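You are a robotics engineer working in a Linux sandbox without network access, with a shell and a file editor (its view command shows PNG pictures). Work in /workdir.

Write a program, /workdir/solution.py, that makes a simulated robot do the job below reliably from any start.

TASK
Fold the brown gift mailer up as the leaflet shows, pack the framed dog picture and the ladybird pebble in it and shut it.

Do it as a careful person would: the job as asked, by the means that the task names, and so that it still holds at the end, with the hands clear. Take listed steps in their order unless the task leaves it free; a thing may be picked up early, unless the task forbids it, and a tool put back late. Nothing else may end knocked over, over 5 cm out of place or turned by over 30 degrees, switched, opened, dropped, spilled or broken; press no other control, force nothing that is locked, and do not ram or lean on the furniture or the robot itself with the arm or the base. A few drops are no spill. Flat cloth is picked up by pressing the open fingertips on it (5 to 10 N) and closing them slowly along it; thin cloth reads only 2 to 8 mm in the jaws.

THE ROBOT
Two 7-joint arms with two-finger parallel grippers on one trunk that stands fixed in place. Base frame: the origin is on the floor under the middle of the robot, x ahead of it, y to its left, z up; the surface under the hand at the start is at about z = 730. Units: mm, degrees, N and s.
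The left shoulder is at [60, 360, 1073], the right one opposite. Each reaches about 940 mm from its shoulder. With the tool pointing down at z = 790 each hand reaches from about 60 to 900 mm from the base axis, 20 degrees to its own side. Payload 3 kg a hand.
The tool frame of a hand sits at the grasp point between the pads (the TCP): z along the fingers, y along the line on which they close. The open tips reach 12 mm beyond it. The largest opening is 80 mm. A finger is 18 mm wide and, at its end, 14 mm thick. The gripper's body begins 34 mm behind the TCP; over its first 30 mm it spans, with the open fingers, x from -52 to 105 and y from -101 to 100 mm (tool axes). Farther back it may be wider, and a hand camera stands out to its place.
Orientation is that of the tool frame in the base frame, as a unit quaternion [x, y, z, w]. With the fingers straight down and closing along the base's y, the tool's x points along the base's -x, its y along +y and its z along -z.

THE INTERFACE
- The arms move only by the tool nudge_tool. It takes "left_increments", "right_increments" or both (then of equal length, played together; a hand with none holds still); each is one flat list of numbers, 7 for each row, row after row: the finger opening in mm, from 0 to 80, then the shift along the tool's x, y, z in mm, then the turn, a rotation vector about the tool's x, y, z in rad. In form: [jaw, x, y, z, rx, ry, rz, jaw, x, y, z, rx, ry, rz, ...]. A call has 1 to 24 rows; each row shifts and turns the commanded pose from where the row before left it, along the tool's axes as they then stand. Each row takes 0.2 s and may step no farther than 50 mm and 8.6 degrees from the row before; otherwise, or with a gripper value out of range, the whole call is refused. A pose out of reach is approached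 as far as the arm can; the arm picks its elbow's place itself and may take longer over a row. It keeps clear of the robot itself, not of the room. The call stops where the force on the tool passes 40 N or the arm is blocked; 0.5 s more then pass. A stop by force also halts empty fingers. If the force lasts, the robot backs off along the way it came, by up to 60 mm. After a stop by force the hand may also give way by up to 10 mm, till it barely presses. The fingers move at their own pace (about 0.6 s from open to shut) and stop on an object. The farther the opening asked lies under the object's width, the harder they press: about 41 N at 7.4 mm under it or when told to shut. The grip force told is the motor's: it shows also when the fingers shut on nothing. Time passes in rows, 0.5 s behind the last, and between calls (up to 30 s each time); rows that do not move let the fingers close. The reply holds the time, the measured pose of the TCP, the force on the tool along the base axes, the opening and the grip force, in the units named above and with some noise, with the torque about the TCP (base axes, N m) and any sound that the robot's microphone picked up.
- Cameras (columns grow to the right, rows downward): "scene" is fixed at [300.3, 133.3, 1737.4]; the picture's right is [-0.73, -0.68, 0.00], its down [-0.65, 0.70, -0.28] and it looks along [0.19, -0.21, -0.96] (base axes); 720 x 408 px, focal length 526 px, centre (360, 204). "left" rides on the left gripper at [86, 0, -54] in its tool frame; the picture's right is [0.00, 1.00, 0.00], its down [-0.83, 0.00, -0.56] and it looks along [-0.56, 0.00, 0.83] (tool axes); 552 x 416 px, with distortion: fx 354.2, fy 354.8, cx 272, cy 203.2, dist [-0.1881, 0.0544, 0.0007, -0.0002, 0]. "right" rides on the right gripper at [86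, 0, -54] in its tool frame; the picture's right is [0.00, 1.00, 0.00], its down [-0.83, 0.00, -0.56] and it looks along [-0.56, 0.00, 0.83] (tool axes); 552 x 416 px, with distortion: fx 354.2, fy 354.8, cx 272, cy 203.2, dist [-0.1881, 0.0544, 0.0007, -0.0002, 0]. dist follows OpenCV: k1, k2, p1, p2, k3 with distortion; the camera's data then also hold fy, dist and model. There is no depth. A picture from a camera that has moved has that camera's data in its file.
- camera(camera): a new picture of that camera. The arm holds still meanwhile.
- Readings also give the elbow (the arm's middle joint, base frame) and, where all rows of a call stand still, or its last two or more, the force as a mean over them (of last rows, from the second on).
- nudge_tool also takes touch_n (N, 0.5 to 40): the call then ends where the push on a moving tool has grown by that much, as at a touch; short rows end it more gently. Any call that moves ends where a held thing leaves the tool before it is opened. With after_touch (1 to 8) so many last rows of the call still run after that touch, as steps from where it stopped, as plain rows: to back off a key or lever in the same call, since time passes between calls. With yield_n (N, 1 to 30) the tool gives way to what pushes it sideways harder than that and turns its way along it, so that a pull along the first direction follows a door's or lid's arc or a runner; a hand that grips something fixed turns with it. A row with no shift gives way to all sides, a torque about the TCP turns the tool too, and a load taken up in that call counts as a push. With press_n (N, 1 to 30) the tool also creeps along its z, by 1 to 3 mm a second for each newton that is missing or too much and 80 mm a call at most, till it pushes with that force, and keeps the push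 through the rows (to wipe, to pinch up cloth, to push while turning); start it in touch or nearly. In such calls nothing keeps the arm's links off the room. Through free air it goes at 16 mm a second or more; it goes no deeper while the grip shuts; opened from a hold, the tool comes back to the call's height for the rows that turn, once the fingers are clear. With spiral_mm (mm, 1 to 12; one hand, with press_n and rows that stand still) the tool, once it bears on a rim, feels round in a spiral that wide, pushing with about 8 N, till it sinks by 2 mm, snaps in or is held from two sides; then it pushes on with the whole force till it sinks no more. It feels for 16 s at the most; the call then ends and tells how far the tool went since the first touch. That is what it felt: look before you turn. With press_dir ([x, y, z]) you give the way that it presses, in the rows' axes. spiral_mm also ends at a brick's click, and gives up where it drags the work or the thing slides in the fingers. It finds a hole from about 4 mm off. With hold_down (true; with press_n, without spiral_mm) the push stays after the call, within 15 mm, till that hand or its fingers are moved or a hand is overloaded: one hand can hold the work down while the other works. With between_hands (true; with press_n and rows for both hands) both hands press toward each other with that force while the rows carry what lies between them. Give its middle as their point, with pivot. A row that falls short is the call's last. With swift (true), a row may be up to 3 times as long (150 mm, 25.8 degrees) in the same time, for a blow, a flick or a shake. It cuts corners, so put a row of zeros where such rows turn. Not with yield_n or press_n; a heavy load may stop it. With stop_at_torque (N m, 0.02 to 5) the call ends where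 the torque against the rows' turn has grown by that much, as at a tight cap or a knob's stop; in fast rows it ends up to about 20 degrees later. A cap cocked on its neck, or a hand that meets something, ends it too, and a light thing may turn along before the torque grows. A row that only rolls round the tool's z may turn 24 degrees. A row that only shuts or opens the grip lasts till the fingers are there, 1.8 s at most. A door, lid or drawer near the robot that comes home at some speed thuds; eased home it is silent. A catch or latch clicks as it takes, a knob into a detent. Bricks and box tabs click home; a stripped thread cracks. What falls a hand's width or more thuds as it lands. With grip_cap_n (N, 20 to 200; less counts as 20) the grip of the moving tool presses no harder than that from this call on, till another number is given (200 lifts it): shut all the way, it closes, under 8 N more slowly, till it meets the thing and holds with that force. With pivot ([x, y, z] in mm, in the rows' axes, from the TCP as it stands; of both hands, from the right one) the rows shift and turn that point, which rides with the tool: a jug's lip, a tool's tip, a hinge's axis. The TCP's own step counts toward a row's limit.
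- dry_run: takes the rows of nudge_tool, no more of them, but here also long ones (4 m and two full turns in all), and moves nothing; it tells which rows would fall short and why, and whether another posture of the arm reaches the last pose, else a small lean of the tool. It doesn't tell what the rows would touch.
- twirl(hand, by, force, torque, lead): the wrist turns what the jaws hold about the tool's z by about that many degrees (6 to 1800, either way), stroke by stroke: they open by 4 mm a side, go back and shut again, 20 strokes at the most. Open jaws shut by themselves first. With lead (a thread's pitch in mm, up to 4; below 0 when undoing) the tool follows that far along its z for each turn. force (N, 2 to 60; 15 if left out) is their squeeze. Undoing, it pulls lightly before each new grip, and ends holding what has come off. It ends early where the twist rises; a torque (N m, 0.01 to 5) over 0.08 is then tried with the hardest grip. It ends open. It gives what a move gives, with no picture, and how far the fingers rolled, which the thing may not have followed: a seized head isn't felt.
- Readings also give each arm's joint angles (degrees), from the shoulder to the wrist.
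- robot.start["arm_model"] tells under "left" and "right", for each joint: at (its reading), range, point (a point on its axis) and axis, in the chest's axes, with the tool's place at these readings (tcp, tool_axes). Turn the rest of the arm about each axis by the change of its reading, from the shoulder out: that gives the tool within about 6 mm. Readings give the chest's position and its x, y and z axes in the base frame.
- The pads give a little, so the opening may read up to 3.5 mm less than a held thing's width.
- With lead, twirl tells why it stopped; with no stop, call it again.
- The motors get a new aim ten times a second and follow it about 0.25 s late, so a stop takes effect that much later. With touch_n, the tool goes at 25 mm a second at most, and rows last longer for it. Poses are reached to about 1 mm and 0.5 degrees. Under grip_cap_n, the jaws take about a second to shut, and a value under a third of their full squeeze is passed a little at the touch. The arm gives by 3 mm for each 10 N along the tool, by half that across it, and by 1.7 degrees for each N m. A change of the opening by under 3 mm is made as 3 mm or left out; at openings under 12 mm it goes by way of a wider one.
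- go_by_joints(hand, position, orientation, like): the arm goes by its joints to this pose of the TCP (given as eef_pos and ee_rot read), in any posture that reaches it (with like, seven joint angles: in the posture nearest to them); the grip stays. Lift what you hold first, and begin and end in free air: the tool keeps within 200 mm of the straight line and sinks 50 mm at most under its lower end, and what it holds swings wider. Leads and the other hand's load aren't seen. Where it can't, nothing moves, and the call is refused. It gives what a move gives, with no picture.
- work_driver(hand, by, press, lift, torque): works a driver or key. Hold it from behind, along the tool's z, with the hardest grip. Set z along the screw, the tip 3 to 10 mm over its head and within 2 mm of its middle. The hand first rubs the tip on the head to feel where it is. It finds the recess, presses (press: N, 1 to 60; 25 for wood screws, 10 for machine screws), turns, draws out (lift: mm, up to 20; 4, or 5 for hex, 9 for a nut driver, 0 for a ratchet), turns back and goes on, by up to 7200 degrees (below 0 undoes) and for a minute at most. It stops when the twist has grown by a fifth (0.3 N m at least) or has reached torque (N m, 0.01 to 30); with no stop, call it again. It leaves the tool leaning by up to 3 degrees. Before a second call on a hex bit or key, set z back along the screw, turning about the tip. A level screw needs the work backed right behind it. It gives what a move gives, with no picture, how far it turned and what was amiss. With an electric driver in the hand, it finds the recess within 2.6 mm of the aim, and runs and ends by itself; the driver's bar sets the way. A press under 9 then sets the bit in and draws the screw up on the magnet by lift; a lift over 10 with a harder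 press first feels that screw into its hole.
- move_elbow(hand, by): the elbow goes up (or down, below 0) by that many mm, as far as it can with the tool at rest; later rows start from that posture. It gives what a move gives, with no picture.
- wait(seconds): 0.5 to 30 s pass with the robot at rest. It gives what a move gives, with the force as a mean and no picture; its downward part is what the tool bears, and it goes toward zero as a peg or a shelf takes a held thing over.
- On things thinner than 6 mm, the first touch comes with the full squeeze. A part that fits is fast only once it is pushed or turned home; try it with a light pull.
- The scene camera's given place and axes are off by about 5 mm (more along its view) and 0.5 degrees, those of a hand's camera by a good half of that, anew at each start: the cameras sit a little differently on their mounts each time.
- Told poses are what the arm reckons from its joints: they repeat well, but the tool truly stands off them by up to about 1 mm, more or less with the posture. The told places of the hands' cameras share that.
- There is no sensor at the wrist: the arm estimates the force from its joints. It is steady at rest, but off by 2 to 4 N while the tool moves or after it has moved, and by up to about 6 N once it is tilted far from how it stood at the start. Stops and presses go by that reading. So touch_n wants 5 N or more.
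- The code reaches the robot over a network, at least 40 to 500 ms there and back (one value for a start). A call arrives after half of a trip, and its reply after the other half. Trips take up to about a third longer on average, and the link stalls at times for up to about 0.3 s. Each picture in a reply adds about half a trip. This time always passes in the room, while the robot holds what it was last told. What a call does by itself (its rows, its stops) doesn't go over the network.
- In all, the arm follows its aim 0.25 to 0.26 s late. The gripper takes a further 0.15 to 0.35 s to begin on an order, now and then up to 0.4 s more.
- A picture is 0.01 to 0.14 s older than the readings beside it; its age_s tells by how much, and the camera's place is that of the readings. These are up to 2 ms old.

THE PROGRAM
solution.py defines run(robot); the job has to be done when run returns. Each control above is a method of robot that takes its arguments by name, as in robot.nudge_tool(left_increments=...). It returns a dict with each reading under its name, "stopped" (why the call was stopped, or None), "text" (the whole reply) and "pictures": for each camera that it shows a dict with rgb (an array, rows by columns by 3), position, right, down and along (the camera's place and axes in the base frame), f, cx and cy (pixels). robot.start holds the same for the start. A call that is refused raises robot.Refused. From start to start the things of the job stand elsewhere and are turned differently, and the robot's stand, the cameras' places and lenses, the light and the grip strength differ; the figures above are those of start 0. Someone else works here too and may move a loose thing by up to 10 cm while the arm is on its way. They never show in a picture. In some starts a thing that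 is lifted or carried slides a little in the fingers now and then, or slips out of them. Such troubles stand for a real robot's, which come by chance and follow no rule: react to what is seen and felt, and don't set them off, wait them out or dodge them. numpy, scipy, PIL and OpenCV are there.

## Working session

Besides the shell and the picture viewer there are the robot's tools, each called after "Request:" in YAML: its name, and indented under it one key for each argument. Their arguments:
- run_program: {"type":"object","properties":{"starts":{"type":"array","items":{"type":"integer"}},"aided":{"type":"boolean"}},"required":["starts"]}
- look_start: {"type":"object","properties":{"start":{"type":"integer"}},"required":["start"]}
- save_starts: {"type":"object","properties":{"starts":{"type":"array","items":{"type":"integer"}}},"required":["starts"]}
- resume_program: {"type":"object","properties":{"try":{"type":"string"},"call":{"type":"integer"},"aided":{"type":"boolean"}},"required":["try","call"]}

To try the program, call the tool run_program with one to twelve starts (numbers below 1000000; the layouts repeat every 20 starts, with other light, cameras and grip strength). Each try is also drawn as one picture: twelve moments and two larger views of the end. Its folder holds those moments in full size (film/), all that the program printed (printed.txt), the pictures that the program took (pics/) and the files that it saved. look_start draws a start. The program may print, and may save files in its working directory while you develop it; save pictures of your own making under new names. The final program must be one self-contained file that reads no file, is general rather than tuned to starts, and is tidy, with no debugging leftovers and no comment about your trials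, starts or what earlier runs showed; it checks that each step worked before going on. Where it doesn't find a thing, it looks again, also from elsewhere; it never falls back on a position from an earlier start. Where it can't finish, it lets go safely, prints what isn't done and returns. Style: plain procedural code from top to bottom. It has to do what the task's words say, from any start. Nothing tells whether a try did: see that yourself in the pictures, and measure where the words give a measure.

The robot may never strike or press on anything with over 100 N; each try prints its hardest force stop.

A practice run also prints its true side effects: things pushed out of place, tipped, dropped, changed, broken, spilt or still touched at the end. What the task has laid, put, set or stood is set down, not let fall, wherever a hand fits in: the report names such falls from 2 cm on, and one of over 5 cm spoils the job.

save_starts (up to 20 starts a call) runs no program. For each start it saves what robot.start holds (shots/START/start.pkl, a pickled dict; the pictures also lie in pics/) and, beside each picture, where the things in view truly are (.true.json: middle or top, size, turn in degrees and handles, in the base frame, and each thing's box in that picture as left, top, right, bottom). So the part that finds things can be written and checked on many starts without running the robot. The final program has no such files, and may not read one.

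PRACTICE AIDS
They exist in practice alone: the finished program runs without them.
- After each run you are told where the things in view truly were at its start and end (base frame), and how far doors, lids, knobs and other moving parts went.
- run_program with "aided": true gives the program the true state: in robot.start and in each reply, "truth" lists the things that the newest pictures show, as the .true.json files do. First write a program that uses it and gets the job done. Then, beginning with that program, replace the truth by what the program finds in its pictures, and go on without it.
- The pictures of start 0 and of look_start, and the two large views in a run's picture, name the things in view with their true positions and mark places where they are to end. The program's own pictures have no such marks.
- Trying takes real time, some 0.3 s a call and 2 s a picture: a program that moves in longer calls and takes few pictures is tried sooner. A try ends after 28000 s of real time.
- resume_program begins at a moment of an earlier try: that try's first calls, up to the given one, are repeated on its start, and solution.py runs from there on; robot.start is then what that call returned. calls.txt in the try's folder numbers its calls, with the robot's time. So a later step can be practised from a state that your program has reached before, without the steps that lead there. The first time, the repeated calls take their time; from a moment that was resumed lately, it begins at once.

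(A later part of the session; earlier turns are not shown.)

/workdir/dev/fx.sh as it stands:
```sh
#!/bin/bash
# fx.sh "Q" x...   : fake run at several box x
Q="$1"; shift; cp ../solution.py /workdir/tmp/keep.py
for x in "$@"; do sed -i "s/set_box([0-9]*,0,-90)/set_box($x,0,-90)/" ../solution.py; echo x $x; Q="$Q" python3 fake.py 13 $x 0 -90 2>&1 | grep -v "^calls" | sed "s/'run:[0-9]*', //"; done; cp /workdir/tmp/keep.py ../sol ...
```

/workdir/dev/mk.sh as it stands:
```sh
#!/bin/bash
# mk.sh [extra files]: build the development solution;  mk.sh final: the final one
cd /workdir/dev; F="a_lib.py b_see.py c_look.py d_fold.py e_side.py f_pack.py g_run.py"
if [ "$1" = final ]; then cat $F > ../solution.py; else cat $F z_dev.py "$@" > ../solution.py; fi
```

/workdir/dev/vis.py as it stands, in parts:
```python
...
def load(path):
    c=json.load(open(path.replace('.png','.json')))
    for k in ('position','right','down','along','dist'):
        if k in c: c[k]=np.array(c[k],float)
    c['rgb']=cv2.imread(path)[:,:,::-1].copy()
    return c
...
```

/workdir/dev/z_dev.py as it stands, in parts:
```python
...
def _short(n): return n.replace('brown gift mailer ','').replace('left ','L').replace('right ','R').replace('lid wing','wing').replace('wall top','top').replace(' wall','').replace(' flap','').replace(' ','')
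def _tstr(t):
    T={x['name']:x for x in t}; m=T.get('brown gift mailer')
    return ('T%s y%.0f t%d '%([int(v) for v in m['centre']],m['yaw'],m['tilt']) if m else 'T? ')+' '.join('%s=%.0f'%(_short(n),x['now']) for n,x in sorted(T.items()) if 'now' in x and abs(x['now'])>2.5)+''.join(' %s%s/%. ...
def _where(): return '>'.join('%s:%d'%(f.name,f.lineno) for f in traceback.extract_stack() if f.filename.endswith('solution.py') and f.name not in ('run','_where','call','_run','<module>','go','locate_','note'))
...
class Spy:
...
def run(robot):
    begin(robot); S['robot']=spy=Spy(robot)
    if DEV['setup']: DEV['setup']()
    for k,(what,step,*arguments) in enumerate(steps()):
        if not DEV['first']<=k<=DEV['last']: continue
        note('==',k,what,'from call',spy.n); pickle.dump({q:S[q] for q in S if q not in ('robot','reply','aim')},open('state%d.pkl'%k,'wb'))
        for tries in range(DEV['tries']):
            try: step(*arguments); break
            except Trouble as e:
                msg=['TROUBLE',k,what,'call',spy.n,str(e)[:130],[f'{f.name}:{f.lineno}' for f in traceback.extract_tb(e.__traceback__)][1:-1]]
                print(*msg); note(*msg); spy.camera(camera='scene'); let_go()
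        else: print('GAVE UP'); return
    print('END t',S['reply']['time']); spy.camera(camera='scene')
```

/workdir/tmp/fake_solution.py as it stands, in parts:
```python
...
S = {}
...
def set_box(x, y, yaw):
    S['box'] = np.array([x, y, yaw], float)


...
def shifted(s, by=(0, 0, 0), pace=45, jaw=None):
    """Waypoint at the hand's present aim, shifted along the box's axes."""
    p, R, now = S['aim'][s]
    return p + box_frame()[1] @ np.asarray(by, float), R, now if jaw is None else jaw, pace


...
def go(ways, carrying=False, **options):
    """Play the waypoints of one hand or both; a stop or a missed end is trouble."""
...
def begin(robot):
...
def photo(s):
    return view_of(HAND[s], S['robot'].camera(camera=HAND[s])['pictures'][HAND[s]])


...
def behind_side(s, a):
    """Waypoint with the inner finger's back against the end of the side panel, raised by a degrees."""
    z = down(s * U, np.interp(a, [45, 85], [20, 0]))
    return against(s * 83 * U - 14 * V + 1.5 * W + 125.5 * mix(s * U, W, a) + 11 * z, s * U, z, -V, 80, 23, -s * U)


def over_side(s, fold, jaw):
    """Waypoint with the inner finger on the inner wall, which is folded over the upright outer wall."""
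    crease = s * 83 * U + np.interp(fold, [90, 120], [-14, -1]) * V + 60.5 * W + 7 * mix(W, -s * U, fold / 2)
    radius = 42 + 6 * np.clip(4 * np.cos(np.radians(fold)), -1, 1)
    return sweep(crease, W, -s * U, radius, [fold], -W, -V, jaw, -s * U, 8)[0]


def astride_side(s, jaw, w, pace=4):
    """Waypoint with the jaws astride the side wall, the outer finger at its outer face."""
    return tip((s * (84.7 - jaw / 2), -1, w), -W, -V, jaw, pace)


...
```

```bash
cd /workdir/dev/old; ls . v1; grep -n "def " closed_046.py | head -80
```

```text
.:
aid.py
base.py
closed_046.py
e1.py
e2.py
e3.py
e4.py
e5.py
v1

v1:
a_lib.py
b_see.py
c_fold.py
d_side.py
e_pack.py
fake.py
fam.py
kin.py
model.py
opt.py
r1.py
r2.py
t1.py
t2.py
t3.py
t4.py
t5.py
t6.py
vis.py
vt.py
z_dev.py
34:def unit(v):
39:def turn(axis, deg):
43:def mix(a, b, deg):
48:def axes(z, x):
55:def down(toward=U, deg=0):
60:def set_box(x, y, yaw):
64:def box_frame():
69:def to_box(p):
74:def tip(point, z, x, jaw, pace=45, spot=(0, 0)):
81:def against(point, normal, z, x, jaw, pace, finger):
91:def take(reply):
96:def pose(s):
101:def tip_place(s):
106:def lag(s):
111:def opening(s):
115:def rest(s):
120:def shifted(s, by=(0, 0, 0), pace=45, jaw=None):
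126:def cut(s, way):
139:def rows(s, poses):
148:def go(ways, carrying=False, **options):
170:def ready(s, waypoint, posture):
181:def home(s):
186:def pause(seconds):
190:def begin(robot):
198:def park(s):
206:def press(s, point, z, x, jaw):
213:def lift_edge(s, hinge, out, length, x, jaw, squeeze, tilt, overlap):
215:    def finger(reach, w, pace, lean=-2):
239:def sweep(hinge, flat, up, radius, angles, z, x, jaw, finger, pace=23):
245:def fold_front(s):
262:def pinch(s, jaw=0, pace=45, up=0, lean=0, back=0, u=45):
268:def on_tuck(s, crease, a, jaw=0, pace=50, aside=0):
276:def fold_back(s):
314:def on_front(s, jaw=0, pace=45, lift=0):
320:def above(waypoint, by, pace=45):
325:def over_front(s):
329:def hold_front(s):
339:def drop_front(s):
344:def round_ear(s, end, fold, wall, height, z, x, jaw, finger):
350:def back_ear_1(s, fold):
355:def back_ear_2(s, fold):
360:def fold_ears(s):
388:def under_side(s, a, pace=23):
394:def behind_side(s, a):
400:def over_side(s, fold, jaw):
407:def right_back(s):
414:def astride_side(s, jaw, w, pace=4):
419:def raise_side(s, lift):
431:def close_side(s):
460:def pick(s, thing):
474:def pack(s, thing):
491:def on_rim(s, w, pace=45):
496:def hold_rim(s):
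504:def leave_rim(s):
508:def by_tuck(s, fold, jaw=0, pace=6, aside=0):
515:def fold_tuck(s):
528:def by_wing(s, fold, jaw=60, pace=14):
533:def astride_wing(s, jaw, pace=5):
538:def fold_wing(s):
552:def behind_box(s, gap, w=40, u=0, pace=45):
558:def back_up(s):
564:def on_lid(s, point, pace=8):
569:def shut_lid(s):
592:def truth(tag='', show=True, cams=('scene',)):
603:def box_from_truth(cams=('scene',)):
605:def rep(s,tag=''):
608:def run(robot):
617:def jq(): print('  q',*[np.round(S['reply'][HAND[s]+'_joint angles']).astype(int) for s in (-1,1)])
619:def heard():
623:def true_thing(name,cams=('scene',)):
626:def things(cams=('scene',)):
628:def test(robot):
```

```bash
cd /workdir/dev/old; sed -n 386,458p closed_046.py; cd /workdir/runs; ls; for r in 042* 043* 044*; do echo == $r; cut -c1-230 $r/printed.txt | head -60; done
```

```text
def under_side(s, a, pace=23):
    """Waypoint with the outer finger's pad under the end of the side panel, raised by a degrees."""
    z = down(s * U, np.interp(a, [50, 85], [33, 5]))
    return sweep(s * 83 * U - 14 * V + 1.5 * W, s * U, W, 113, [a], z, -V, np.interp(a, [25, 55], [80, 20]), s * U, pace)[0]


def behind_side(s, a):
    """Waypoint with the inner finger's back against the end of the side panel, raised by a degrees."""
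    z = down(s * U, np.interp(a, [45, 85], [20, 0]))
    return against(s * 83 * U - 14 * V + 1.5 * W + 125.5 * mix(s * U, W, a) + 11 * z, s * U, z, -V, 80, 23, -s * U)


def over_side(s, fold, jaw):
    """Waypoint with the inner finger on the inner wall, which is folded over the upright outer wall."""
    crease = s * 83 * U + np.interp(fold, [90, 120], [-14, -1]) * V + 60.5 * W + 7 * mix(W, -s * U, fold / 2)
    radius = 42 + 6 * np.clip(4 * np.cos(np.radians(fold)), -1, 1)
    return sweep(crease, W, -s * U, radius, [fold], -W, -V, jaw, -s * U, 8)[0]


def right_back(s):
    """Push the back wall upright again by the top of the lid."""
    way = sweep(s * 45 * U + 51.5 * V + 1.5 * W, V, W, 174, range(54, 95, 5), -W, -V, 0, U)
    go({s: [shifted(s, (0, 0, 240 - tip_place(s)[2])), tip((s * 90, 170, 240), -W, -V, 0), above(way[0], (0, 15, 20))] + way
        + [way[-1], way[-4], above(way[-5], (0, 10, 70), 25), tip((s * 240, 20, 240), -W, -V, 80)]})


def astride_side(s, jaw, w, pace=4):
    """Waypoint with the jaws astride the side wall, the outer finger at its outer face."""
    return tip((s * (84.7 - jaw / 2), -1, w), -W, -V, jaw, pace)


def raise_side(s, lift):
    first = under_side(s, 6)
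    ready(s, above(first, (s * 25, 0, 110)), 'side')
    go({-s: [on_front(-s, 0, 12, lift)], s: [above(first, (s * 25, 0, 70)), above(first, (s * 25, 0, 10), 25)]})
    rest(s)
    truth('lifted', cams=('scene', HAND[s]))
    go({s: [above(first, (s * 12, 0, 0), 6), under_side(s, 6, 6)]})
    go({-s: [on_front(-s, 0, 12, 10), on_front(-s, 0, 3, -4)]})
    truth('down', cams=('scene', HAND[s])); rep(-s)
    go({s: [under_side(s, a) for a in (*range(10, 89, 6), *range(80, 31, -8))] + [above(under_side(s, 32), (s * 30, 0, -5), 15)]})


def close_side(s):
    first = behind_side(s, 34)
    go({s: [above(first, (s * 40, 0, 100)), above(first, (s * 40, 0, 0), 25)]})
    rest(s)
    truth('set', cams=('scene', HAND[s]))
    way = [behind_side(s, a) for a in range(34, 91, 8)] + [over_side(s, fold, 80) for fold in range(10, 121, 10)]
    way += [over_side(s, 120, jaw) for jaw in (70, 60, 50, 42, 42)]
    way += [astride_side(s, jaw, w) for jaw, w in ((39, 35), (36, 25), (32, 21), (32, 21))]
    go({s: way})
    truth('in', cams=('scene', HAND[s]))
    go({s: [astride_side(s, jaw, w, 0.5) for jaw, w in ((26, 22), (20, 23.5), (16, 25), (12.5, 26.5), (9.4, 28))]})
    truth('flat', cams=(HAND[s],)); rep(s)
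    S['heard'] = ''
    for jaw in (9.4, 9.2, 9.7, 9.0, 9.4):
        go({s: [astride_side(s, 13, 19.5, 2)] * 2 + [astride_side(s, jaw, 19.5)] * 5 + [astride_side(s, jaw, 10, 1.5)] * 4})
        truth(str(jaw), cams=(HAND[s],)); rep(s)
        if 'click' in S['heard']:
            break
    else:
        raise Trouble('the tab of the %s side did not click into its slot' % HAND[s])
    go({s: [astride_side(s, 9.4, 19.5, 3)] + [tip((s * 80, -1, 20), -W, -V, 40)] * 2
        + [tip((s * 84, -12, 90), -W, -V, 40, 15), tip((s * 190, -10, 150), -W, -V, 80)]})
    truth(cams=('scene', HAND[s]))




# ---------------------------------------------------------------- packing
002_start13
003_start13
004_start13
005_start13
006_start13
007_start13
008_start13
009_start13
010_start17
011_start17
012_start17
013_start17
014_start17
015_start17
016_start13
017_start13
018_start13
019_start13
020_start13
021_start13
022_start13
023_start13
024_start13
025_start13
026_start13
027_start13
028_start13
029_start13
030_start13
031_start13
032_start13
033_start13
034_start13
035_start13
036_start13
037_start13
038_start13
039_start13
040_start13
040_start2
040_start7
041_start13
042_start13
043_start13
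044_start13
045_start13
046_start13
047_start1
047_start11
047_start12
047_start17
047_start6
047_start8
048_start12
048_start17
049_start13
== 042_start13
  q [-19 -25  48 160  29  41   3] [ 24 -19  -1 163   0  36  23]
  t 174.4
  q [-19 -25  48 160  29  41   3] [-95  41 110 144 -45  61  46]
  t 184.3
  q [-19 -25  48 160  29  41   3] [ -48   54   65  150 -121   21   28]
  hold r tip [ 49.  -58.9  38.5] lag [ 0.   0.9 -3.5] F [-0.7  0.  11.5] open 2.8 30.0
  t 190.0
  q [ 25  -9  16 168   7  21  35] [ -45   63   59  146 -131   25   30]
  front T ([409.0, 0.0, 732.0], -90.0, 0) back=68 front=79 Lfrontear=162 Rbackear=91 Rfrontear=92
  back1 T ([408.0, 0.0, 732.0], -90.0, 0) back=84 front=80 Lbackear=97 Lfrontear=96 lid=4 Rbackear=91 Rfrontear=92
  set T ([408.0, 0.0, 732.0], -90.0, 0) back=81 front=80 Lbackear=54 Lfrontear=93 Rbackear=91 Rfrontear=92
  back2 T ([408.0, 0.0, 731.0], -90.0, 0) back=69 front=80 Lbackear=162 Lfrontear=93 Rbackear=91 Rfrontear=92
  q [ 57  26 -22 148 -10  -3  49] [ -45   63   59  146 -131   24   30]
   T ([408.0, 0.0, 731.0], -90.0, 0) back=68 front=80 Lfrontear=93 Rbackear=91 Rfrontear=92
  lifted T ([402.0, 0.0, 768.0], -90.0, 28) back=68 front=52 Lbackear=94 Lfrontear=93 Rbackear=91 Rfrontear=92
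  down T ([409.0, 0.0, 732.0], -90.0, 0) back=68 front=79 Lbackear=94 Lfrontear=93 Linner=4 Louter=8 Lwalltop=4 Rbackear=91 Rfrontear=92
   r tip [ 48.5 -57.8  38.5] lag [ 0.4 -0.2 -3.5] F [-0.6 -1.5  8.9] open 2.8 29.8
  set T ([408.0, 0.0, 732.0], -90.0, 0) back=81 front=88 Lfrontear=93 lid=5 Rbackear=91 Rfrontear=92
  in T ([408.0, 0.0, 731.0], -90.0, 0) back=82 front=88 Lfrontear=93 Linner=68 Louter=89 Lwalltop=84 lid=5 Rbackear=91 Rfrontear=92
  flat T ([409.0, 0.0, 732.0], -90.0, 0) back=81 front=88 Lfrontear=90 Linner=111 Louter=90 Lwalltop=69 lid=4 Rbackear=91 Rfrontear=92
   l tip [-80.2  -3.1  27.8] lag [0.2 0.1 0.2] F [-0.3 -2.8  5.9] open 9.2 11.2
  9.4 T ([409.0, 0.0, 731.0], -90.0, 0) back=82 front=88 Lfrontear=90 Linner=106 Louter=90 Lwalltop=74 lid=4 Rbackear=91 Rfrontear=92
   l tip [-80.   -2.8  17.7] lag [-0.  -0.1 -7.7] F [-3.6 -4.7 22.3] open 9.1 30.7
  9.2 T ([409.0, 0.0, 731.0], -90.0, 0) back=83 front=88 Lfrontear=90 Linner=97 Louter=90 Lwalltop=83 lid=4 Rbackear=91 Rfrontear=92
   l tip [-79.7  -2.7  16.6] lag [-0.4 -0.2 -6.6] F [-2.9 -3.1 19.2] open 9.8 4.5
   T ([408.0, 0.0, 732.0], -90.0, 1) back=88 front=88 Lfrontear=89 Linner=94 lid=2 Rbackear=91 Rfrontear=92
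  q [ 76 -13 -54 159 -21  30  42] [ 10 -14   2 147   1  47  12]
  q [-93  33 108 142 -40  61  46] [ 10 -14   2 147   0  47  12]
TROUBLE stopped in row 2 (left hand): the arm was blocked (forearm on something outside); the commanded pose is now the measured one ['test:489', 'hold_front:320']
[]
   r tip [270.5  72.  247.7] lag [0. 0. 0.] F [-2.  -0.7  0. ] open 0.0 20.5
[10.0, -13.6, 2.1, 146.8, 0.5, 47.0, 11.8]
   l tip [-261.9   62.3  227.7] lag [0. 0. 0.] F [0.4 0.5 0.2] open 43.6 0.1
[-91.9, 33.8, 107.8, 143.6, -41.2, 60.8, 43.5]
   T ([408.0, 0.0, 731.0], -90.0, 0) Lfrontear=89 Linner=95 Louter=90 Lwalltop=85 lid=3 Rbackear=91
== 043_start13
   T ([438.0, 0.0, 731.0], -90.0, 0) Lfrontear=89 Linner=94 Louter=90 Lwalltop=85 Rbackear=91 Rfrontear=92
  hold l tip [-54.5 -54.4  39. ] lag [ 0.6 -0.6 -2.6] F [ 0.3  1.  10.1] open 2.8 29.9
  q [ -7  33  48 153  30 -15 -89] [ 11  -5   8 156   1  29  18]
  lifted T ([439.0, -1.0, 775.0], -90.0, 3) back=89 front=89 Lfrontear=89 Linner=95 Louter=90 Lwalltop=85 lid=3 Rbackear=91 Rfrontear=92
  down T ([440.0, -1.0, 735.0], -90.0, 4) back=89 front=89 Lbackear=89 Lfrontear=89 Linner=95 Louter=90 Lwalltop=85 Rbackear=91 Rfrontear=92 Rinner=4 Router=8 Rwalltop=4
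   l tip [-54.1 -54.1  38.9] lag [ 0.1 -0.8 -2.6] F [-0.6 -0.2 10.7] open 2.8 30.2
  set T ([440.0, -1.0, 734.0], -90.0, 3) back=89 front=88 Lbackear=89 Lfrontear=89 Linner=95 Louter=90 Lwalltop=85 lid=3 Rbackear=91 Rfrontear=92
TROUBLE stopped in row 3 (right hand): the force on the tool passed its limit at 46 N (the readings are from after the stop); the commanded pose is now the measured one ['test:488', 'close_side:431']
[]
   r tip [85.3  3.4 86.1] lag [0. 0. 0.] F [-1.3 -1.3 -0.7] open 80.0 0.1
[36.7, 13.9, -0.8, 146.4, 2.5, 14.4, 35.3]
   l tip [-56.2 -53.4  39.1] lag [0. 0. 0.] F [ 0.6  2.4 -1.2] open 2.9 29.7
[-5.6, 31.6, 46.5, 153.0, 29.0, -14.0, -86.3]
   T ([441.0, 1.0, 732.0], -89.0, 0) back=88 front=86 Lfrontear=89 Linner=95 Louter=90 Lwalltop=84 lid=2 Rinner=11 Router=90 Rwalltop=52
== 044_start13
   T ([438.0, 0.0, 731.0], -90.0, 0) Lbackear=89 Lfrontear=89 Linner=94 Louter=90 Lwalltop=85 Rbackear=91 Rfrontear=92
  hold l tip [-53.5 -52.6  40.1] lag [-0.5  0.1 -3.6] F [-0.5 -0.9 19.7] open 2.8 30.3
  q [  -5   31   50  147   59   -8 -113] [ 12  -5   7 156   1  29  18]
  lifted T ([439.0, -1.0, 771.0], -90.0, 0) back=88 front=89 Lbackear=89 Lfrontear=89 Linner=95 Louter=90 Lwalltop=85 Rbackear=91 Rfrontear=92
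  down T ([440.0, -1.0, 732.0], -90.0, 0) back=88 front=89 Lbackear=89 Lfrontear=89 Linner=95 Louter=90 Lwalltop=85 Rbackear=91 Rfrontear=92 Rinner=4 Router=8 Rwalltop=4
   l tip [-53.  -52.4  40.1] lag [-1.  -0.2 -3.6] F [-1.8 -1.8 12. ] open 2.8 30.2
  set T ([439.0, -1.0, 732.0], -90.0, 0) back=88 front=89 Lbackear=89 Lfrontear=89 Linner=95 Louter=90 Lwalltop=85 lid=2 Rbackear=91 Rfrontear=92
  in T ([440.0, 0.0, 732.0], -90.0, 0) back=88 front=89 Lfrontear=89 Linner=95 Louter=90 Lwalltop=85 lid=2 Rfrontear=90 Rinner=52 Router=90 Rwalltop=98
  flat T ([441.0, 1.0, 732.0], -90.0, 1) back=88 front=89 Lfrontear=89 Linner=95 Louter=90 Lwalltop=85 Rfrontear=90 Rinner=102 Router=90 Rwalltop=78
   r tip [79.8 -0.3 26.9] lag [ 0.2 -0.7  1.1] F [ 2.1 -2.4 -1.8] open 9.5 2.7
  9.4 T ([440.0, 1.0, 731.0], -90.0, 0) back=89 front=89 Lfrontear=89 Linner=95 Louter=90 Lwalltop=84 Rfrontear=89 Rinner=89 Router=90 Rwalltop=92
   r tip [79.6 -0.5 15.7] lag [ 0.4 -0.4 -5.7] F [ 0.3 -1.4  9.9] open 9.6 2.8
   T ([439.0, 0.0, 732.0], -90.0, 1) back=89 front=89 Lfrontear=89 Linner=95 Louter=90 Lwalltop=84 lid=2 Rfrontear=89 Rinner=88 Rwalltop=91
  q [ 17  -5   2 156   1  29  18] [ 13  -4  12 155   2  29  24]
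   T ([439.0, 0.0, 731.0], -90.0, 0) Lfrontear=89 Linner=95 Louter=90 Lwalltop=84 lid=2 Rfrontear=89 Rinner=88 Router=90 Rwalltop=91
```

```bash
cd /workdir/dev; cat > st.py <<'EOF'
"""st.py RUNDIR STEP [extra.py...]: build a dev solution that starts with the state saved before that step."""
import sys, pickle, glob, re, subprocess, numpy as np
run=glob.glob('/workdir/runs/%s*'%sys.argv[1])[0]; k=int(sys.argv[2])
st=pickle.load(open(f'{run}/state{k}.pkl','rb')); st.pop('heard',None)
open('/workdir/tmp/_state.py','w').write('\nDEV.update(first=%d,state=%r)\n'%(k,pickle.dumps(st,protocol=2).hex()))
subprocess.run(['./mk.sh','/workdir/tmp/_state.py',*sys.argv[3:]])
print(run.split('/')[-1],[l for l in open(run+'/trace.txt') if l.startswith('== %d '%k)], open(run+'/calls.txt').read().count('\n'))
EOF
python3 - <<'EOF'
import re
s=open('/workdir/dev/z_dev.py').read()
s=s.replace("    if DEV['setup']: DEV['setup']()\n","    if DEV.get('state'): S.update(pickle.loads(bytes.fromhex(DEV['state'])))\n    if DEV['setup']: DEV['setup']()\n")
s=s.replace("'%s=%.0f'%(_short(n),x['now'])","DEV.get('fmt','%s=%.0f')%(_short(n),x['now'])")
s=s.replace("'T%s y%.0f t%d '%([int(v) for v in m['centre']],m['yaw'],m['tilt'])","'T%s y%.1f t%d '%(np.array(m['centre']),m['yaw'],m['tilt'])")
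open('/workdir/dev/z_dev.py','w').write(s)
EOF
cat > x1.py <<'EOF'
DEV.update(fmt='%s=%.1f',tries=1,last=7)
def exp(s=-1):
    set_box(438.1,-2.3,-89.3); S['aim'][1]=shifted(1,-3*W)[:3]; S['aim'][1]=S['aim'][1][:2]+(0,)
    go({1:[shifted(1)]})
    way = [behind_side(s, a) for a in range(34, 91, 8)] + [over_side(s, fold, 80) for fold in range(10, 121, 10)]
    way += [over_side(s, 120, jaw) for jaw in (70, 60, 50, 42, 42)]
    go({s: way}); photo(s)
    for jaw,w in ((39, 35), (36, 25), (32, 21), (32, 21)): go({s:[astride_side(s, jaw, w)]})
    for jaw,w in ((26, 22), (20, 23.5), (16, 25), (13, 26.5)): go({s: [astride_side(s, jaw, w, 0.5)]})
    photo(s)
    go({s: [astride_side(s, 13, 19.5, 2),astride_side(s, 13, 11, 1.5)]})
    for k in range(4):
        for jaw in (7,13):
            go({s: [(*astride_side(s, 10, 11)[:2],jaw,4)] * 4})
    photo(s)
def steps(): return [None]*7+[('exp',exp)]
_run=run
def run(robot):
    begin(robot); S['robot']=spy=Spy(robot); S.update(pickle.loads(bytes.fromhex(DEV['state'])))
    try: exp()
    except Trouble as e: print('TROUBLE',e)
EOF
python3 st.py 049 7 x1.py; head -3 ../runs/049_start13/calls.txt | cut -c1-200; sed -n '176,178p' ../runs/049_start13/calls.txt | cut -c1-200
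```

```text
049_start13 ['== 7 lock the left side from call 140\n'] 194
1 1.6 s nudge_tool
2 1.8 s camera
3 2.1 s camera
176 390.7 s go_by_joints
177 392.2 s nudge_tool
178 398.6 s nudge_tool
```

Request:
resume_program:
  try: "049_start13"
  call: 177
  aided: true

```text
start 13: the program ran to its end; ended at 438 s after 23 calls; force stops 0; side effects: gift box front is still touched; gift box left inner is still touched; picture: runs/050_start13/film.png
truly, at the start (base frame, mm): brown gift mailer middle [452.0, -41.0, 731.0], turned -94.0 degrees; framed dog picture middle [523.0, -290.0, 738.0], turned -141.0 degrees; brown gift mailer inside top [456.0, -41.0, 733.0], turned -94.0 degrees; ladybird pebble middle [536.0, 242.0, 740.0], turned -96.0 degrees; brown gift mailer right inner wall middle [438.0, -218.0, 731.0], turned to -0.0 degrees (shut 90.0, open 0.0); brown gift mailer left lid wing middle [619.0, 40.0, 731.0], turned to 0.0 degrees (shut 90.0, open 0.0); brown gift mailer right wall top middle [441.0, -187.0, 731.0], turned to -0.0 degrees (shut 90.0, open 0.0); brown gift mailer left back ear middle [539.0, 55.0, 731.0], turned to 0.0 degrees (shut 90.0, open 0.0); brown gift mailer right outer wall middle [443.0, -154.0, 731.0], turned to -0.0 degrees (shut 90.0, open 0.0); brown gift mailer right back ear middle [523.0, -149.0, 731.0], turned to 0.0 degrees (shut 90.0, open 0.0); brown gift mailer left inner wall middle [465.0, 136.0, 731.0], turned to -0.0 degrees (shut 90.0, open 0.0); brown gift mailer left wall top middle [463.0, 104.0, 731.0], turned to -0.0 degrees (shut 90.0, open 0.0); brown gift mailer left outer wall middle [460.0, 72.0, 731.0], turned to -0.0 degrees (shut 90.0, open 0.0); brown gift mailer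 right lid wing middle [605.0, -146.0, 731.0], turned to 0.0 degrees (shut 90.0, open 0.0); brown gift mailer right front ear middle [365.0, -137.0, 731.0], turned to -0.0 degrees (shut 90.0, open 0.0); mailer leaflet middle [871.0, 3.0, 863.0], turned -89.0 degrees
truly, at the end (base frame, mm): brown gift mailer middle [438.0, -1.0, 732.0], turned -89.0 degrees; framed dog picture middle [469.0, -394.0, 738.0], turned 180.0 degrees; ladybird pebble middle [478.0, 396.0, 740.0], turned -1.0 degrees; brown gift mailer left outer wall middle [437.0, 82.0, 761.0], turned to 89.9 degrees (shut 90.0, open 0.0); brown gift mailer left inner wall middle [437.0, 74.0, 765.0], turned to 111.9 degrees (shut 90.0, open 0.0); brown gift mailer left front ear middle [407.0, 78.0, 760.0], turned to 89.5 degrees (shut 90.0, open 0.0); brown gift mailer left wall top middle [437.0, 79.0, 792.0], turned to 63.9 degrees (shut 90.0, open 0.0); brown gift mailer left back ear middle [471.0, 79.0, 763.0], turned to 89.5 degrees (shut 90.0, open 0.0); brown gift mailer right front ear middle [408.0, -80.0, 760.0], turned to 93.1 degrees (shut 90.0, open 0.0); brown gift mailer front wall middle [385.0, -2.0, 761.0], turned to 88.2 degrees (shut 90.0, open 0.0); brown gift mailer right outer wall middle [439.0, -114.0, 732.0], turned to 0.7 degrees (shut 90.0, open 0.0); brown gift mailer right back ear middle [472.0, -81.0, 763.0], turned to 89.9 degrees (shut 90.0, open 0.0); brown gift mailer back wall middle [494.0, -1.0, 761.0], turned to 80.6 degrees (shut 90.0, open 0.0); brown gift mailer left lid wing middle [503.0, 93.0, 840.0], turned to 0.1 degrees (shut 90.0, open 0.0); brown gift mailer right wall top middle [439.0, -147.0, 732.0], turned to -0.3 degrees (shut 90.0, open 0.0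); brown gift mailer lid middle [504.0, -1.0, 839.0], turned to 3.5 degrees (shut 90.0, open 0.0)
truly, parts that move: brown gift mailer right inner wall turns from 90 (shut) to 0 (open) degrees: -0 at the start, -0 to 0.9 on the way, 0.3 at the end; brown gift mailer left lid wing turns from 90 (shut) to 0 (open) degrees: 0 at the start, 0 to 0.1 on the way, 0.1 at the end; brown gift mailer right wall top turns from 90 (shut) to 0 (open) degrees: -0 at the start, -0.5 to 0.4 on the way, -0.3 at the end; brown gift mailer left back ear turns from 90 (shut) to 0 (open) degrees: 0 at the start, -1.1 to 160.4 on the way, 89.5 at the end; brown gift mailer right outer wall turns from 90 (shut) to 0 (open) degrees: -0 at the start, -1.2 to 0.8 on the way, 0.7 at the end; brown gift mailer right back ear turns from 90 (shut) to 0 (open) degrees: 0 at the start, -5.1 to 162.2 on the way, 89.9 at the end; brown gift mailer left inner wall turns from 90 (shut) to 0 (open) degrees: -0 at the start, -0 to 115.3 on the way, 111.9 at the end; brown gift mailer left wall top turns from 90 (shut) to 0 (open) degrees: -0 at the start, -0 to 74.2 on the way, 63.9 at the end
```

```bash
cd /workdir/runs/050_start13; cat > /workdir/dev/tr.sh <<'EOF'
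#!/bin/bash
# tr.sh RUN [first last]: compact trace
awk -v a=${2:-0} -v b=${3:-9999} '{ if ($1 ~ /^#/) { n=substr($1,2)+0 } if (n>=a && n<=b) print }' /workdir/runs/$1*/trace.txt | sed -E 's/dog\[.*//; s/; the commanded pose is now the measured one//; s/ q\[[^]]*\]//g; s/>photo:[0-9]+//; s/stopped in //; s/ nudge / /' | sed -E "${DROP:-s/zzz//}" | cut -c1-${W:-300}
EOF
chmod +x /workdir/dev/tr.sh; DROP='s/ (R[a-z]*|lid|front)=[-0-9.]*//g' /workdir/dev/tr.sh 050; ls pics
```

```text
#1 t393 exp:1197  |r tip[ 51.1 -53.2 41.7] F[ 3 -5 20] o2.8 g30  || T[438.  -2. 732.] y-89.0 t0 back=77.3 Lfrontear=93.2 
#2 t400 exp:1200  |l tip[-85.9 -14.6 76.1] F[2 3 3] o80.0 g1  || T[438.  -2. 732.] y-90.0 t0 Lbackear=92.4 Lfrontear=93.2 Linner=26.4 Louter=90.5 Ltop=51.0 
#3 t403 exp:1200  |l tip[-66.9 -1.7 48.5] F[1 1 2] o42.0 g1  || T[438.  -1. 731.] y-89.0 t0 back=77.9 Lbackear=91.3 Lfrontear=93.2 Linner=43.4 Louter=88.0 Ltop=74.2 
#4 cam left exp:1200 T[438.  -1. 732.] y-89.0 t0 back=77.9 Lbackear=91.3 Lfrontear=93.2 Linner=43.4 Louter=88.0 Ltop=74.2 
#5 t405 exp:1201  |l tip[-66.5 -1.4 36.2] F[2 2 3] o39.2 g0  || T[438.  -1. 731.] y-89.0 t0 back=78.2 Lbackear=94.9 Lfrontear=93.1 Linner=61.3 Louter=90.0 Ltop=71.6 
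#6 t407 exp:1201  |l tip[-67.9 -1.5 24.9] F[-2 1 4] o34.2 g2  || T[438.  -2. 731.] y-90.0 t0 back=78.4 Lbackear=93.6 Lfrontear=93.3 Linner=78.4 Louter=90.0 Ltop=68.8 
#7 t409 exp:1201  |l tip[-70.4 -1.7 21.4] F[ 0 3 -1] o29.4 g2  || T[438.  -2. 732.] y-90.0 t0 back=78.6 Lbackear=92.4 Lfrontear=91.6 Linner=87.5 Louter=89.8 Ltop=67.1 
#8 t410 exp:1201  |l tip[-69.5 -1.7 21.6] F[0 1 2] o32.2 g1  || T[438.  -2. 731.] y-90.0 t0 back=78.6 Lbackear=89.8 Lfrontear=91.6 Linner=85.0 Louter=88.7 Ltop=67.2 
#9 t412 exp:1202  |l tip[-72.2 -1.6 21.9] F[ 1 1 -1] o25.7 g2  || T[438.  -2. 732.] y-90.0 t0 back=78.7 Lbackear=90.4 Lfrontear=92.3 Linner=93.0 Louter=89.3 Ltop=65.8 
#10 t415 exp:1202  |l tip[-75.3 -1.5 22.8] F[-1 0 2] o19.7 g2  || T[438.  -2. 731.] y-90.0 t0 back=79.0 Lbackear=89.3 Lfrontear=90.9 Linner=101.9 Louter=89.2 Ltop=64.0 
#11 t417 exp:1202  |l tip[-76.7 -1.3 24.5] F[ 2 0 -3] o15.2 g2  || T[438.  -3. 732.] y-90.0 t1 back=79.2 Lbackear=89.6 Lfrontear=90.7 Linner=107.6 Louter=89.6 Ltop=63.8 
#12 t419 exp:1202  |l tip[-77.9 -1.4 25.7] F[-1 1 -2] o12.2 g3  || T[439.  -3. 733.] y-90.0 t2 back=79.4 Lbackear=89.7 Lfrontear=89.8 Linner=112.2 Louter=89.9 Ltop=63.1 
#13 cam left exp:1203 T[439.  -3. 733.] y-90.0 t2 back=79.5 Lbackear=89.6 Lfrontear=89.5 Linner=112.7 Louter=89.9 Ltop=62.7 
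#14 t422 exp:1204  |l tip[-78.3 -0.9 18.6] F[-3 -2 18] o12.2 g3  || T[439.  -3. 731.] y-90.0 t0 back=80.1 Lbackear=89.5 Lfrontear=89.5 Linner=111.5 Louter=89.9 Ltop=64.5 
#15 t424 exp:1207  |l tip[-79.7 -0.6 18.2] F[-3 -4 25] o9.0 g21  || T[439.  -3. 731.] y-90.0 t0 back=80.6 Lbackear=89.7 Lfrontear=89.6 Linner=113.6 Louter=90.1 Ltop=66.3 
#16 t426 exp:1207  |l tip[-80. -1.5 18.7] F[4 0 1] o13.2 g1  || T[438.  -2. 732.] y-89.0 t0 back=80.7 Lbackear=89.6 Lfrontear=89.5 Linner=111.3 Louter=89.9 Ltop=65.1 
#17 t429 exp:1207  |l tip[-80.3 -1.6 18.7] F[ 2 0 -1] o9.1 g12  || T[438.  -2. 732.] y-90.0 t0 back=80.9 Lbackear=89.7 Lfrontear=89.7 Linner=115.0 Louter=90.2 Ltop=64.9 
#18 t430 exp:1207  |l tip[-79.8 -1.2 18.8] F[3 0 0] o13.3 g0  || T[438.  -2. 731.] y-89.0 t0 back=80.8 Lbackear=89.5 Lfrontear=89.5 Linner=111.9 Louter=89.9 Ltop=64.1 
#19 t432 exp:1207  |l tip[-80.4 -1.3 18.8] F[2 2 0] o9.0 g20  || T[438.  -2. 731.] y-90.0 t0 back=80.8 Lbackear=89.7 Lfrontear=89.7 Linner=115.3 Louter=90.2 Ltop=64.5 
#20 t434 exp:1207  |l tip[-80.1 -1.4 18.9] F[3 1 1] o13.2 g0  || T[438.  -2. 731.] y-89.0 t0 back=80.6 Lbackear=89.5 Lfrontear=89.5 Linner=112.4 Louter=89.9 Ltop=63.9 
#21 t436 exp:1207  |l tip[-80.5 -1.4 18.4] F[2 0 1] o9.0 g20  || T[437.  -2. 732.] y-89.0 t0 back=80.8 Lbackear=89.7 Lfrontear=89.7 Linner=115.1 Louter=90.2 Ltop=64.7 
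#22 t437 exp:1207  |l tip[-79.8 -0.6 18.6] F[2 1 1] o13.2 g1  || T[438.  -1. 732.] y-89.0 t0 back=80.6 Lbackear=89.5 Lfrontear=89.5 Linner=111.9 Louter=89.9 Ltop=63.9 
#23 cam left exp:1208 T[438.  -1. 732.] y-89.0 t0 back=80.6 Lbackear=89.5 Lfrontear=89.5 Linner=111.9 Louter=89.9 Ltop=63.9 
220_left.json
220_left.png
230_left.json
230_left.png
241_left.json
241_left.png
```

```bash
cd /workdir/runs; W=260 /workdir/dev/tr.sh 049 33 43; W=260 /workdir/dev/tr.sh 049 57 80;  W=220 /workdir/dev/tr.sh 049 93 107
```

```text
#33 t56 fold_front:680  |r tip[35.1 22.4 7.3] F[ 4 -9 27] o70.1 g0  || T[452, -41, 731] y-94 t0  
#34 t58 fold_front:683>lift_front:644  |l tip[ -49.8 -125.1 16.2] F[1 1 0] o59.8 g0  || T[452, -41, 731] y-94 t0  
#35 t60 fold_front:683>lift_front:646  |l tip[ -49.6 -124.3 4.2] F[-1 -1 6] o59.5 g0  || T[452, -41, 731] y-94 t0  
#36 t64 fold_front:683>lift_front:649  |l tip[ -49.6 -152. 2.9] F[ 3 -1 1] o59.4 g0  || T[453, -41, 731] y-94 t0  
#37 t69 fold_front:687  |l tip[-49.4 -62. 30.9] F[2 0 5] o59.8 g0  || T[457, -40, 731] y-95 t0 front=124 
#38 t82 wait fold_front:688>pause:206   || T[457, -40, 731] y-95 t0 front=125 
#39 t84 fold_front:689  |l tip[ -50.8 -106.6 138.1] F[ 1 3 -1] o59.8 g0  || T[457, -40, 731] y-95 t0 front=74 
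#40 t86 fold_front:690  |r tip[35.3 22.7 94.4] F[-1 -2 -1] o70.0 g0  || T[455, -41, 732] y-95 t0 front=74 
#41 t89 go_by fold_front:691>check_fold:538>locate:526>retire:505>ready:197  |r tip[224.1 16. 320.1] F[0 1 0] o70.0 g0  || T[455, -41, 732] y-95 t0 front=74 
#42 t91 go_by fold_front:691>check_fold:538>locate:526>retire:505>ready:197  |l tip[-224.1 -16.2 319.6] F[ 2 1 -1] o59.8 g0  || T[455, -41, 732] y-95 t0 front=74 
#43 t92 fold_front:691>check_fold:538>locate:526>retire:506  |r tip[224.5 16.7 319.9] F[ 0 -1 0] o80.0 g0 |l tip[-224.5 -15.7 320.4] F[2 0 0] o79.7 g0  || T[455, -41, 732] y-95 t0 front=74 
#57 t115 go_by fold_back:759>ready:197  |l tip[-119.4 217.6 183.9] F[1 2 4] o79.9 g0  || T[440, 0, 732] y-90 t0  
#58 t116 fold_back:760  |l tip[-102.5 209. 136.6] F[0 4 3] o79.9 g0  || T[440, 0, 732] y-90 t0  
#59 t119 fold_back:761>grab_front:705  |r tip[ 40.1 -59. 73.4] F[ 0 -2 -1] o60.0 g0  || T[440, 0, 732] y-90 t0 front=74 
#60 t122 fold_back:761>grab_front:707  |r tip[ 40. -51.1 24.3] F[-2 -3 4] o2.8 g30  || T[440, 0, 732] y-90 t0 front=90 
#61 t123 fold_back:761>grab_front:708  |r tip[ 40.2 -51.1 24.3] F[-3 -3 1] o2.8 g30  || T[440, 0, 731] y-90 t0 front=90 
#62 t127 fold_back:763  |r tip[ 41.4 -95.6 259. ] F[-1 -1 -2] o2.8 g30  || T[403, -1, 953] y-90 t17 front=48 
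#63 t128 wait fold_back:764>pause:206   || T[403, -1, 953] y-90 t18 front=48 
#64 t132 fold_back:765  |l tip[-41.5 176.7 147.4] F[1 4 4] o2.8 g30  || T[402, -1, 951] y-90 t19 front=46 
#65 t133 fold_back:766  |l tip[-41.5 176.7 147.5] F[1 4 4] o2.8 g30  || T[402, -1, 951] y-90 t19 front=46 
#66 t137 fold_back:768  |r tip[ 40.2 -55.7 23.8] F[1 0 0] o60.1 g0 |l tip[-41.9 205.9 104.1] F[1 3 4] o2.8 g30  || T[435, 1, 750] y-90 t20 front=74 
#67 t142 fold_back:775  |r tip[45.7 -8.7 30.3] F[-2 0 -1] o70.1 g0  || T[435, 1, 750] y-90 t20 front=74 
#68 t146 fold_back:776  |r tip[45. 3. 4.4] F[ 7 -3 23] o70.1 g0 |l tip[-42.3 193. 102.9] F[0 1 3] o2.6 g30  || T[439, 0, 731] y-90 t0 back=29 front=74 lid=11 tuck=-3 
#69 t149 fold_back:778  |l tip[-42.4 185.7 113.3] F[1 4 4] o2.8 g30  || T[439, 0, 731] y-90 t0 back=38 front=74 lid=3 
#70 t151 fold_back:782  |r tip[ 46.1 -6.7 105.6] F[ 0 -3 -1] o70.1 g0  || T[437, 0, 733] y-90 t1 back=35 front=74 lid=3 
#71 t155 go_by fold_back:783>ready:197  |r tip[179.7 -0.2 110. ] F[ 0 -1 1] o70.1 g0  || T[436, 0, 733] y-90 t2 back=34 front=74 lid=3 
#72 t158 fold_back:784  |r tip[180.2 0.5 3. ] F[ 1 -5 22] o59.8 g0  || T[437, 0, 733] y-90 t0 back=37 front=74 
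#73 t163 fold_back:785  |l tip[ -41.6 -107.8 95.2] F[3 5 3] o30.4 g2  || T[436, 0, 732] y-90 t0 front=74 lid=16 
#74 t176 wait fold_back:786>pause:206   || T[436, 0, 732] y-90 t0 front=74 lid=15 Rbackear=-5 
#75 t180 fold_back:787  |l tip[-42.9 82.4 172.5] F[1 2 2] o80.0 g0  || T[436, 0, 732] y-90 t0 back=80 front=74 lid=4 
#76 t182 fold_back:788  |l tip[-156.1 92.8 237.3] F[1 3 2] o80.0 g0  || T[436, 0, 732] y-90 t0 back=80 front=74 lid=4 
#77 t184 fold_back:789  |r tip[180.6 0. 89.6] F[-1 -2 -2] o60.1 g0  || T[436, 0, 732] y-90 t0 back=80 front=74 lid=4 
#78 t186 go_by fold_back:790>check_fold:538>locate:526>retire:505>ready:197  |r tip[224.8 0.8 320.3] F[-1 0 0] o60.1 g0  || T[436, 0, 732] y-90 t0 back=80 front=74 lid=4 
#79 t188 go_by fold_back:790>check_fold:538>locate:526>retire:505>ready:197  |l tip[-225.1 -0.4 319.6] F[ 2 2 -1] o80.0 g0  || T[436, 0, 732] y-90 t0 lid=4 
#80 t189 fold_back:790>check_fold:538>locate:526>retire:506  |r tip[224.7 0.7 319.9] F[0 0 0] o80.0 g0 |l tip[-225. -0.1 320.8] F[2 2 0] o80.0 g0  || T[436, 0, 732] y-90 t0 lid=4 
#93 t207 go_by fold_ears:862>fold_front_ear:831>ready:197  |r tip[147.4 -85. 125.6] F[-1 -1 -1] o80.0 g0  || T[437, 1, 731] y-90 t0 back=76 front=88 lid=4 
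#94 t208 fold_ears:862>fold_front_ear:832  |r tip[147.2 -85.6 53.6] F[ 1 -2 -1] o80.0 g0  || T[437, 1, 732] y-90 t0 back=76 front=88 
#95 t211 fold_ears:862>fold_front_ear:834  |r tip[ 99.4 -29.8 26.9] F[-1 0 -1] o80.0 g0  || T[437, 2, 732] y-89 t0 back=76 front=88 Rfrontear=164 
#96 t215 wait fold_ears:862>fold_front_ear:835>pause:206   || T[437, 1, 732] y-90 t0 back=76 front=88 Rfrontear=163 
#97 t217 fold_ears:862>fold_front_ear:836  |r tip[180. -30.5 136.4] F[-1 0 0] o80.0 g0  || T[437, 1, 732] y-90 t0 back=76 front=88 lid=4 Rfrontear=93 
#98 t221 fold_ears:863>fold_back_ear:844  |r tip[149.4 48.3 30.3] F[ 1 -1 1] o56.0 g0  || T[437, 1, 732] y-90 t0 back=76 front=88 Rfrontear=93 
#99 t225 fold_ears:863>fold_back_ear:846  |r tip[83.4 3.3 22.4] F[ 3 -1 0] o14.0 g0  || T[436, 1, 732] y-90 t0 back=83 front=88 Rbackear=97 Rfrontear=97 
#100 t229 wait fold_ears:863>fold_back_ear:847>pause:206   || T[436, 1, 732] y-90 t0 back=82 front=88 Rbackear=98 Rfrontear=98 
#101 t232 fold_ears:863>fold_back_ear:848  |r tip[192.4 -5.7 91.8] F[ 0 -1 0] o13.9 g0  || T[436, 0, 732] y-90 t0 back=79 front=88 Rbackear=54 Rfrontear=93 
#102 t236 fold_ears:863>fold_back_ear:850  |r tip[193.6 36.9 38.2] F[-3 -1 0] o80.0 g0  || T[436, 1, 732] y-90 t0 back=78 front=88 Rbackear=54 Rfrontear=93 
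#103 t239 fold_ears:863>fold_back_ear:852  |r tip[100. 41.9 32.4] F[ 1 -2 0] o79.9 g0  || T[437, 1, 732] y-89 t0 back=72 front=88 Rbackear=162 Rfrontear=93 
#104 t243 wait fold_ears:863>fold_back_ear:853>pause:206   || T[437, 1, 731] y-89 t0 back=67 front=88 Rbackear=158 Rfrontear=93 
#105 t246 fold_ears:863>fold_back_ear:854  |r tip[190. -9.3 150.6] F[ 0 -1 0] o80.0 g0  || T[436, 1, 732] y-90 t0 back=67 front=88 lid=4 Rfrontear=93 
#106 t251 fold_ears:864>drop_front:819  |l tip[-229. -30.9 149.9] F[2 2 0] o43.8 g0  || T[436, 1, 731] y-90 t0 Rbackear=90 Rfrontear=93 
#107 t254 go_by fold_ears:866>locate:526>retire:505>ready:197  |r tip[224.7 3.1 319.6] F[-2 -1 0] o80.0 g0  || T[436, 1, 731] y-90 t0 back=67 front=74 lid=4 Rbackear=90 
```

```bash
cd /workdir/runs; grep -h -E "front=1[0-9][0-9]|back=1[0-9][0-9]" -A2 0[012]*/printed.txt | cut -c1-150 | head -90
```

```text
   T ([457.0, -41.0, 731.0], -95.0, 0) front=127
   T ([456.0, -41.0, 732.0], -95.0, 0) front=75
  pinch l tip [-40.2 -51.3  23.6] lag [ 0.3 -0.2  0.4] F [1.7 1.2 1.1] open 2.8 30.2
--
   T ([408.0, 0.0, 732.0], -90.0, 0) back=122 front=75 lid=7
   r tip [ 43.9 -65.7 139.6] lag [-2.3  1.1 -0.3] F [ 0.9 -0.2 -0.6] open 29.8 0.3
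  over r tip [ 43.6 -89.5 119.1] lag [-2.   0.8 -0. ] F [ 0.7 -0.3 -0.3] open 29.8 0.1
   T ([408.0, 0.0, 732.0], -90.0, 0) back=133 front=75 lid=7
  over r tip [  43.1 -109.2   95.1] lag [-1.5  0.4 -0. ] F [-0.7 -1.  -0.5] open 30.4 2.0
   T ([408.0, 0.0, 732.0], -90.0, 0) back=137 front=75 Lbackear=-2 lid=16
  q [-21  34  29 152 -44  -6 -43] [  11   10   27  162  134   52 -194]
   T ([408.0, 0.0, 732.0], -90.0, 0) back=138 front=75 Lbackear=-5 lid=15
   T ([408.0, 0.0, 732.0], -90.0, 0) back=80 front=75 lid=5
```

```bash
cd /workdir/runs/049_start13; grep -E "^#(57|58|64|66|68|69|72|73|75|76) " trace.txt | sed -E 's/\|\|.*//' | cut -c1-250; cat /workdir/dev/opt.py; ls film | head -20
```

```text
#57 t115 go_by fold_back:759>ready:197  |l tip[-119.4 217.6 183.9] F[1 2 4] o79.9 g0 q[ 12 64 -17 71 90 125 -29]  
#58 t116 nudge fold_back:760  |l tip[-102.5 209. 136.6] F[0 4 3] o79.9 g0 q[ 12 68 -15 70 89 122 -32]  
#64 t132 nudge fold_back:765  |l tip[-41.5 176.7 147.4] F[1 4 4] o2.8 g30 q[ 19 62 -14 80 91 118 -35]  
#66 t137 nudge fold_back:768  |r tip[ 40.2 -55.7 23.8] F[1 0 0] o60.1 g0 q[ 28 25 10 141 -70 12 15] |l tip[-41.9 205.9 104.1] F[1 3 4] o2.8 g30 q[ 24 62 -21 76 85 105 -70]  
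#68 t146 nudge fold_back:776  |r tip[45. 3. 4.4] F[ 7 -3 23] o70.1 g0 q[ 37 31 -2 136 -44 7 79] |l tip[-42.3 193. 102.9] F[0 1 3] o2.6 g30 q[ 30 56 -24 86 85 98 -85]  
#69 t149 nudge fold_back:778  |l tip[-42.4 185.7 113.3] F[1 4 4] o2.8 g30 q[ 31 53 -25 90 84 96 -89]  
#72 t158 nudge fold_back:784  |r tip[180.2 0.5 3. ] F[ 1 -5 22] o59.8 g0 q[ 23 25 2 149 -5 6 -60]  
#73 t163 nudge fold_back:785  |l tip[ -41.6 -107.8 95.2] F[3 5 3] o30.4 g2 q[ 58 11 -21 159 130 57 -185]  
#75 t180 nudge fold_back:787  |l tip[-42.9 82.4 172.5] F[1 2 2] o80.0 g0 q[ 48 20 -30 129 90 66 -130]  
#76 t182 nudge fold_back:788  |l tip[-156.1 92.8 237.3] F[1 3 2] o80.0 g0 q[ 41 10 -37 133 74 72 -127]  
"""python3 opt.py hand func [nth] [x...] : best start postures for a recorded segment (run fx.sh first)"""
import sys,pickle,numpy as np
from kin import *
from multiprocessing import Pool
h,fn=sys.argv[1:3]; nth=int(sys.argv[3]); xs=sys.argv[4:] or ['440','485']
def thin(seg):
    out=[seg[0]]
    for e in seg[1:]:
        if np.linalg.norm(e[0]-out[-1][0])>25 or np.linalg.norm(e[1]-out[-1][1])>0.2 or np.abs(e[3]-out[-1][3]).max()>8: out.append(e)
    return out
def score(a):
    q,seg=a; m=(999,0); w=999; g=999; q0=q; sp=0
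    for k,(p,R,jaw,qo,jo) in enumerate(seg):
        q1,e=ik(h,q,p,R); sp=max(sp,np.abs(q1-q).max()); q=q1
        if e>3e-3: return (-99,q0,m,w,g,sp,q)
        m=min(m,margin(h,q)); w=min(w,wall_gap(q) if h=='left' else 99)
        A_,B_=arm_spheres(h,q),arm_spheres(OTHER[h],qo)
        g=min(g,(np.linalg.norm(A_[0][:,None]-B_[0],axis=2)-A_[1][:,None]-B_[1]).min())
        po,Ro=fk(OTHER[h],qo)[:2]; g=min(g,25+(hand_dist(A_[0],po,Ro,jo).min(1)-A_[1]).min())
    return (min(m[0],w/2,(g-30)/2,(60-sp)),q0,m,w,g,sp,q)
if __name__=='__main__':
  with Pool(2) as pool:
    for x in xs:
        seg=thin([s for s in pickle.load(open(f'/workdir/tmp/segs_{x}.pkl','rb')) if s[0]==h and s[1]==fn][nth][3])
        p,R=seg[0][:2]; rng=np.random.default_rng(1); F=[]
        for k in range(30):
            q,e=ik(h,np.array([10,10,10,140,0,30,0.])+rng.normal(0,1,7)*[30,20,30,10,60,30,80],p,R,80)
            if e<1e-3 and margin(h,q)[0]>1 and not any(np.linalg.norm(np.array(f)-q,axis=1).min()<10 for f in F): F.append(family(h,q,p,R))
        C=[]
        for f in F:
            for q in f:
                if abs(q[0])<105 and (h!='left' or wall_gap(q)>0) and all(np.linalg.norm(q-c)>17 for c in C): C.append(q)
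        res=sorted(pool.map(score,[(q,seg) for q in C]),key=lambda r:-r[0])
        print('x',x,'poses',len(seg),'cands',len(C)); shown=[]
        for sc,q,m,w,g,sp,qe in res:
            if sc>-50 and len(shown)<5 and all(np.linalg.norm(q-c)>30 for c in shown):
                shown.append(q); print('  %3.0f'%sc,q.round().astype(int),'margin %d j%d'%m,'wall %d gap %d jump %d'%(w,g,sp))
00_0s.png
01_23s.png
02_49s.png
03_69s.png
04_101s.png
05_128s.png
06_163s.png
07_207s.png
08_265s.png
09_317s.png
10_387s.png
11_453s.png
```

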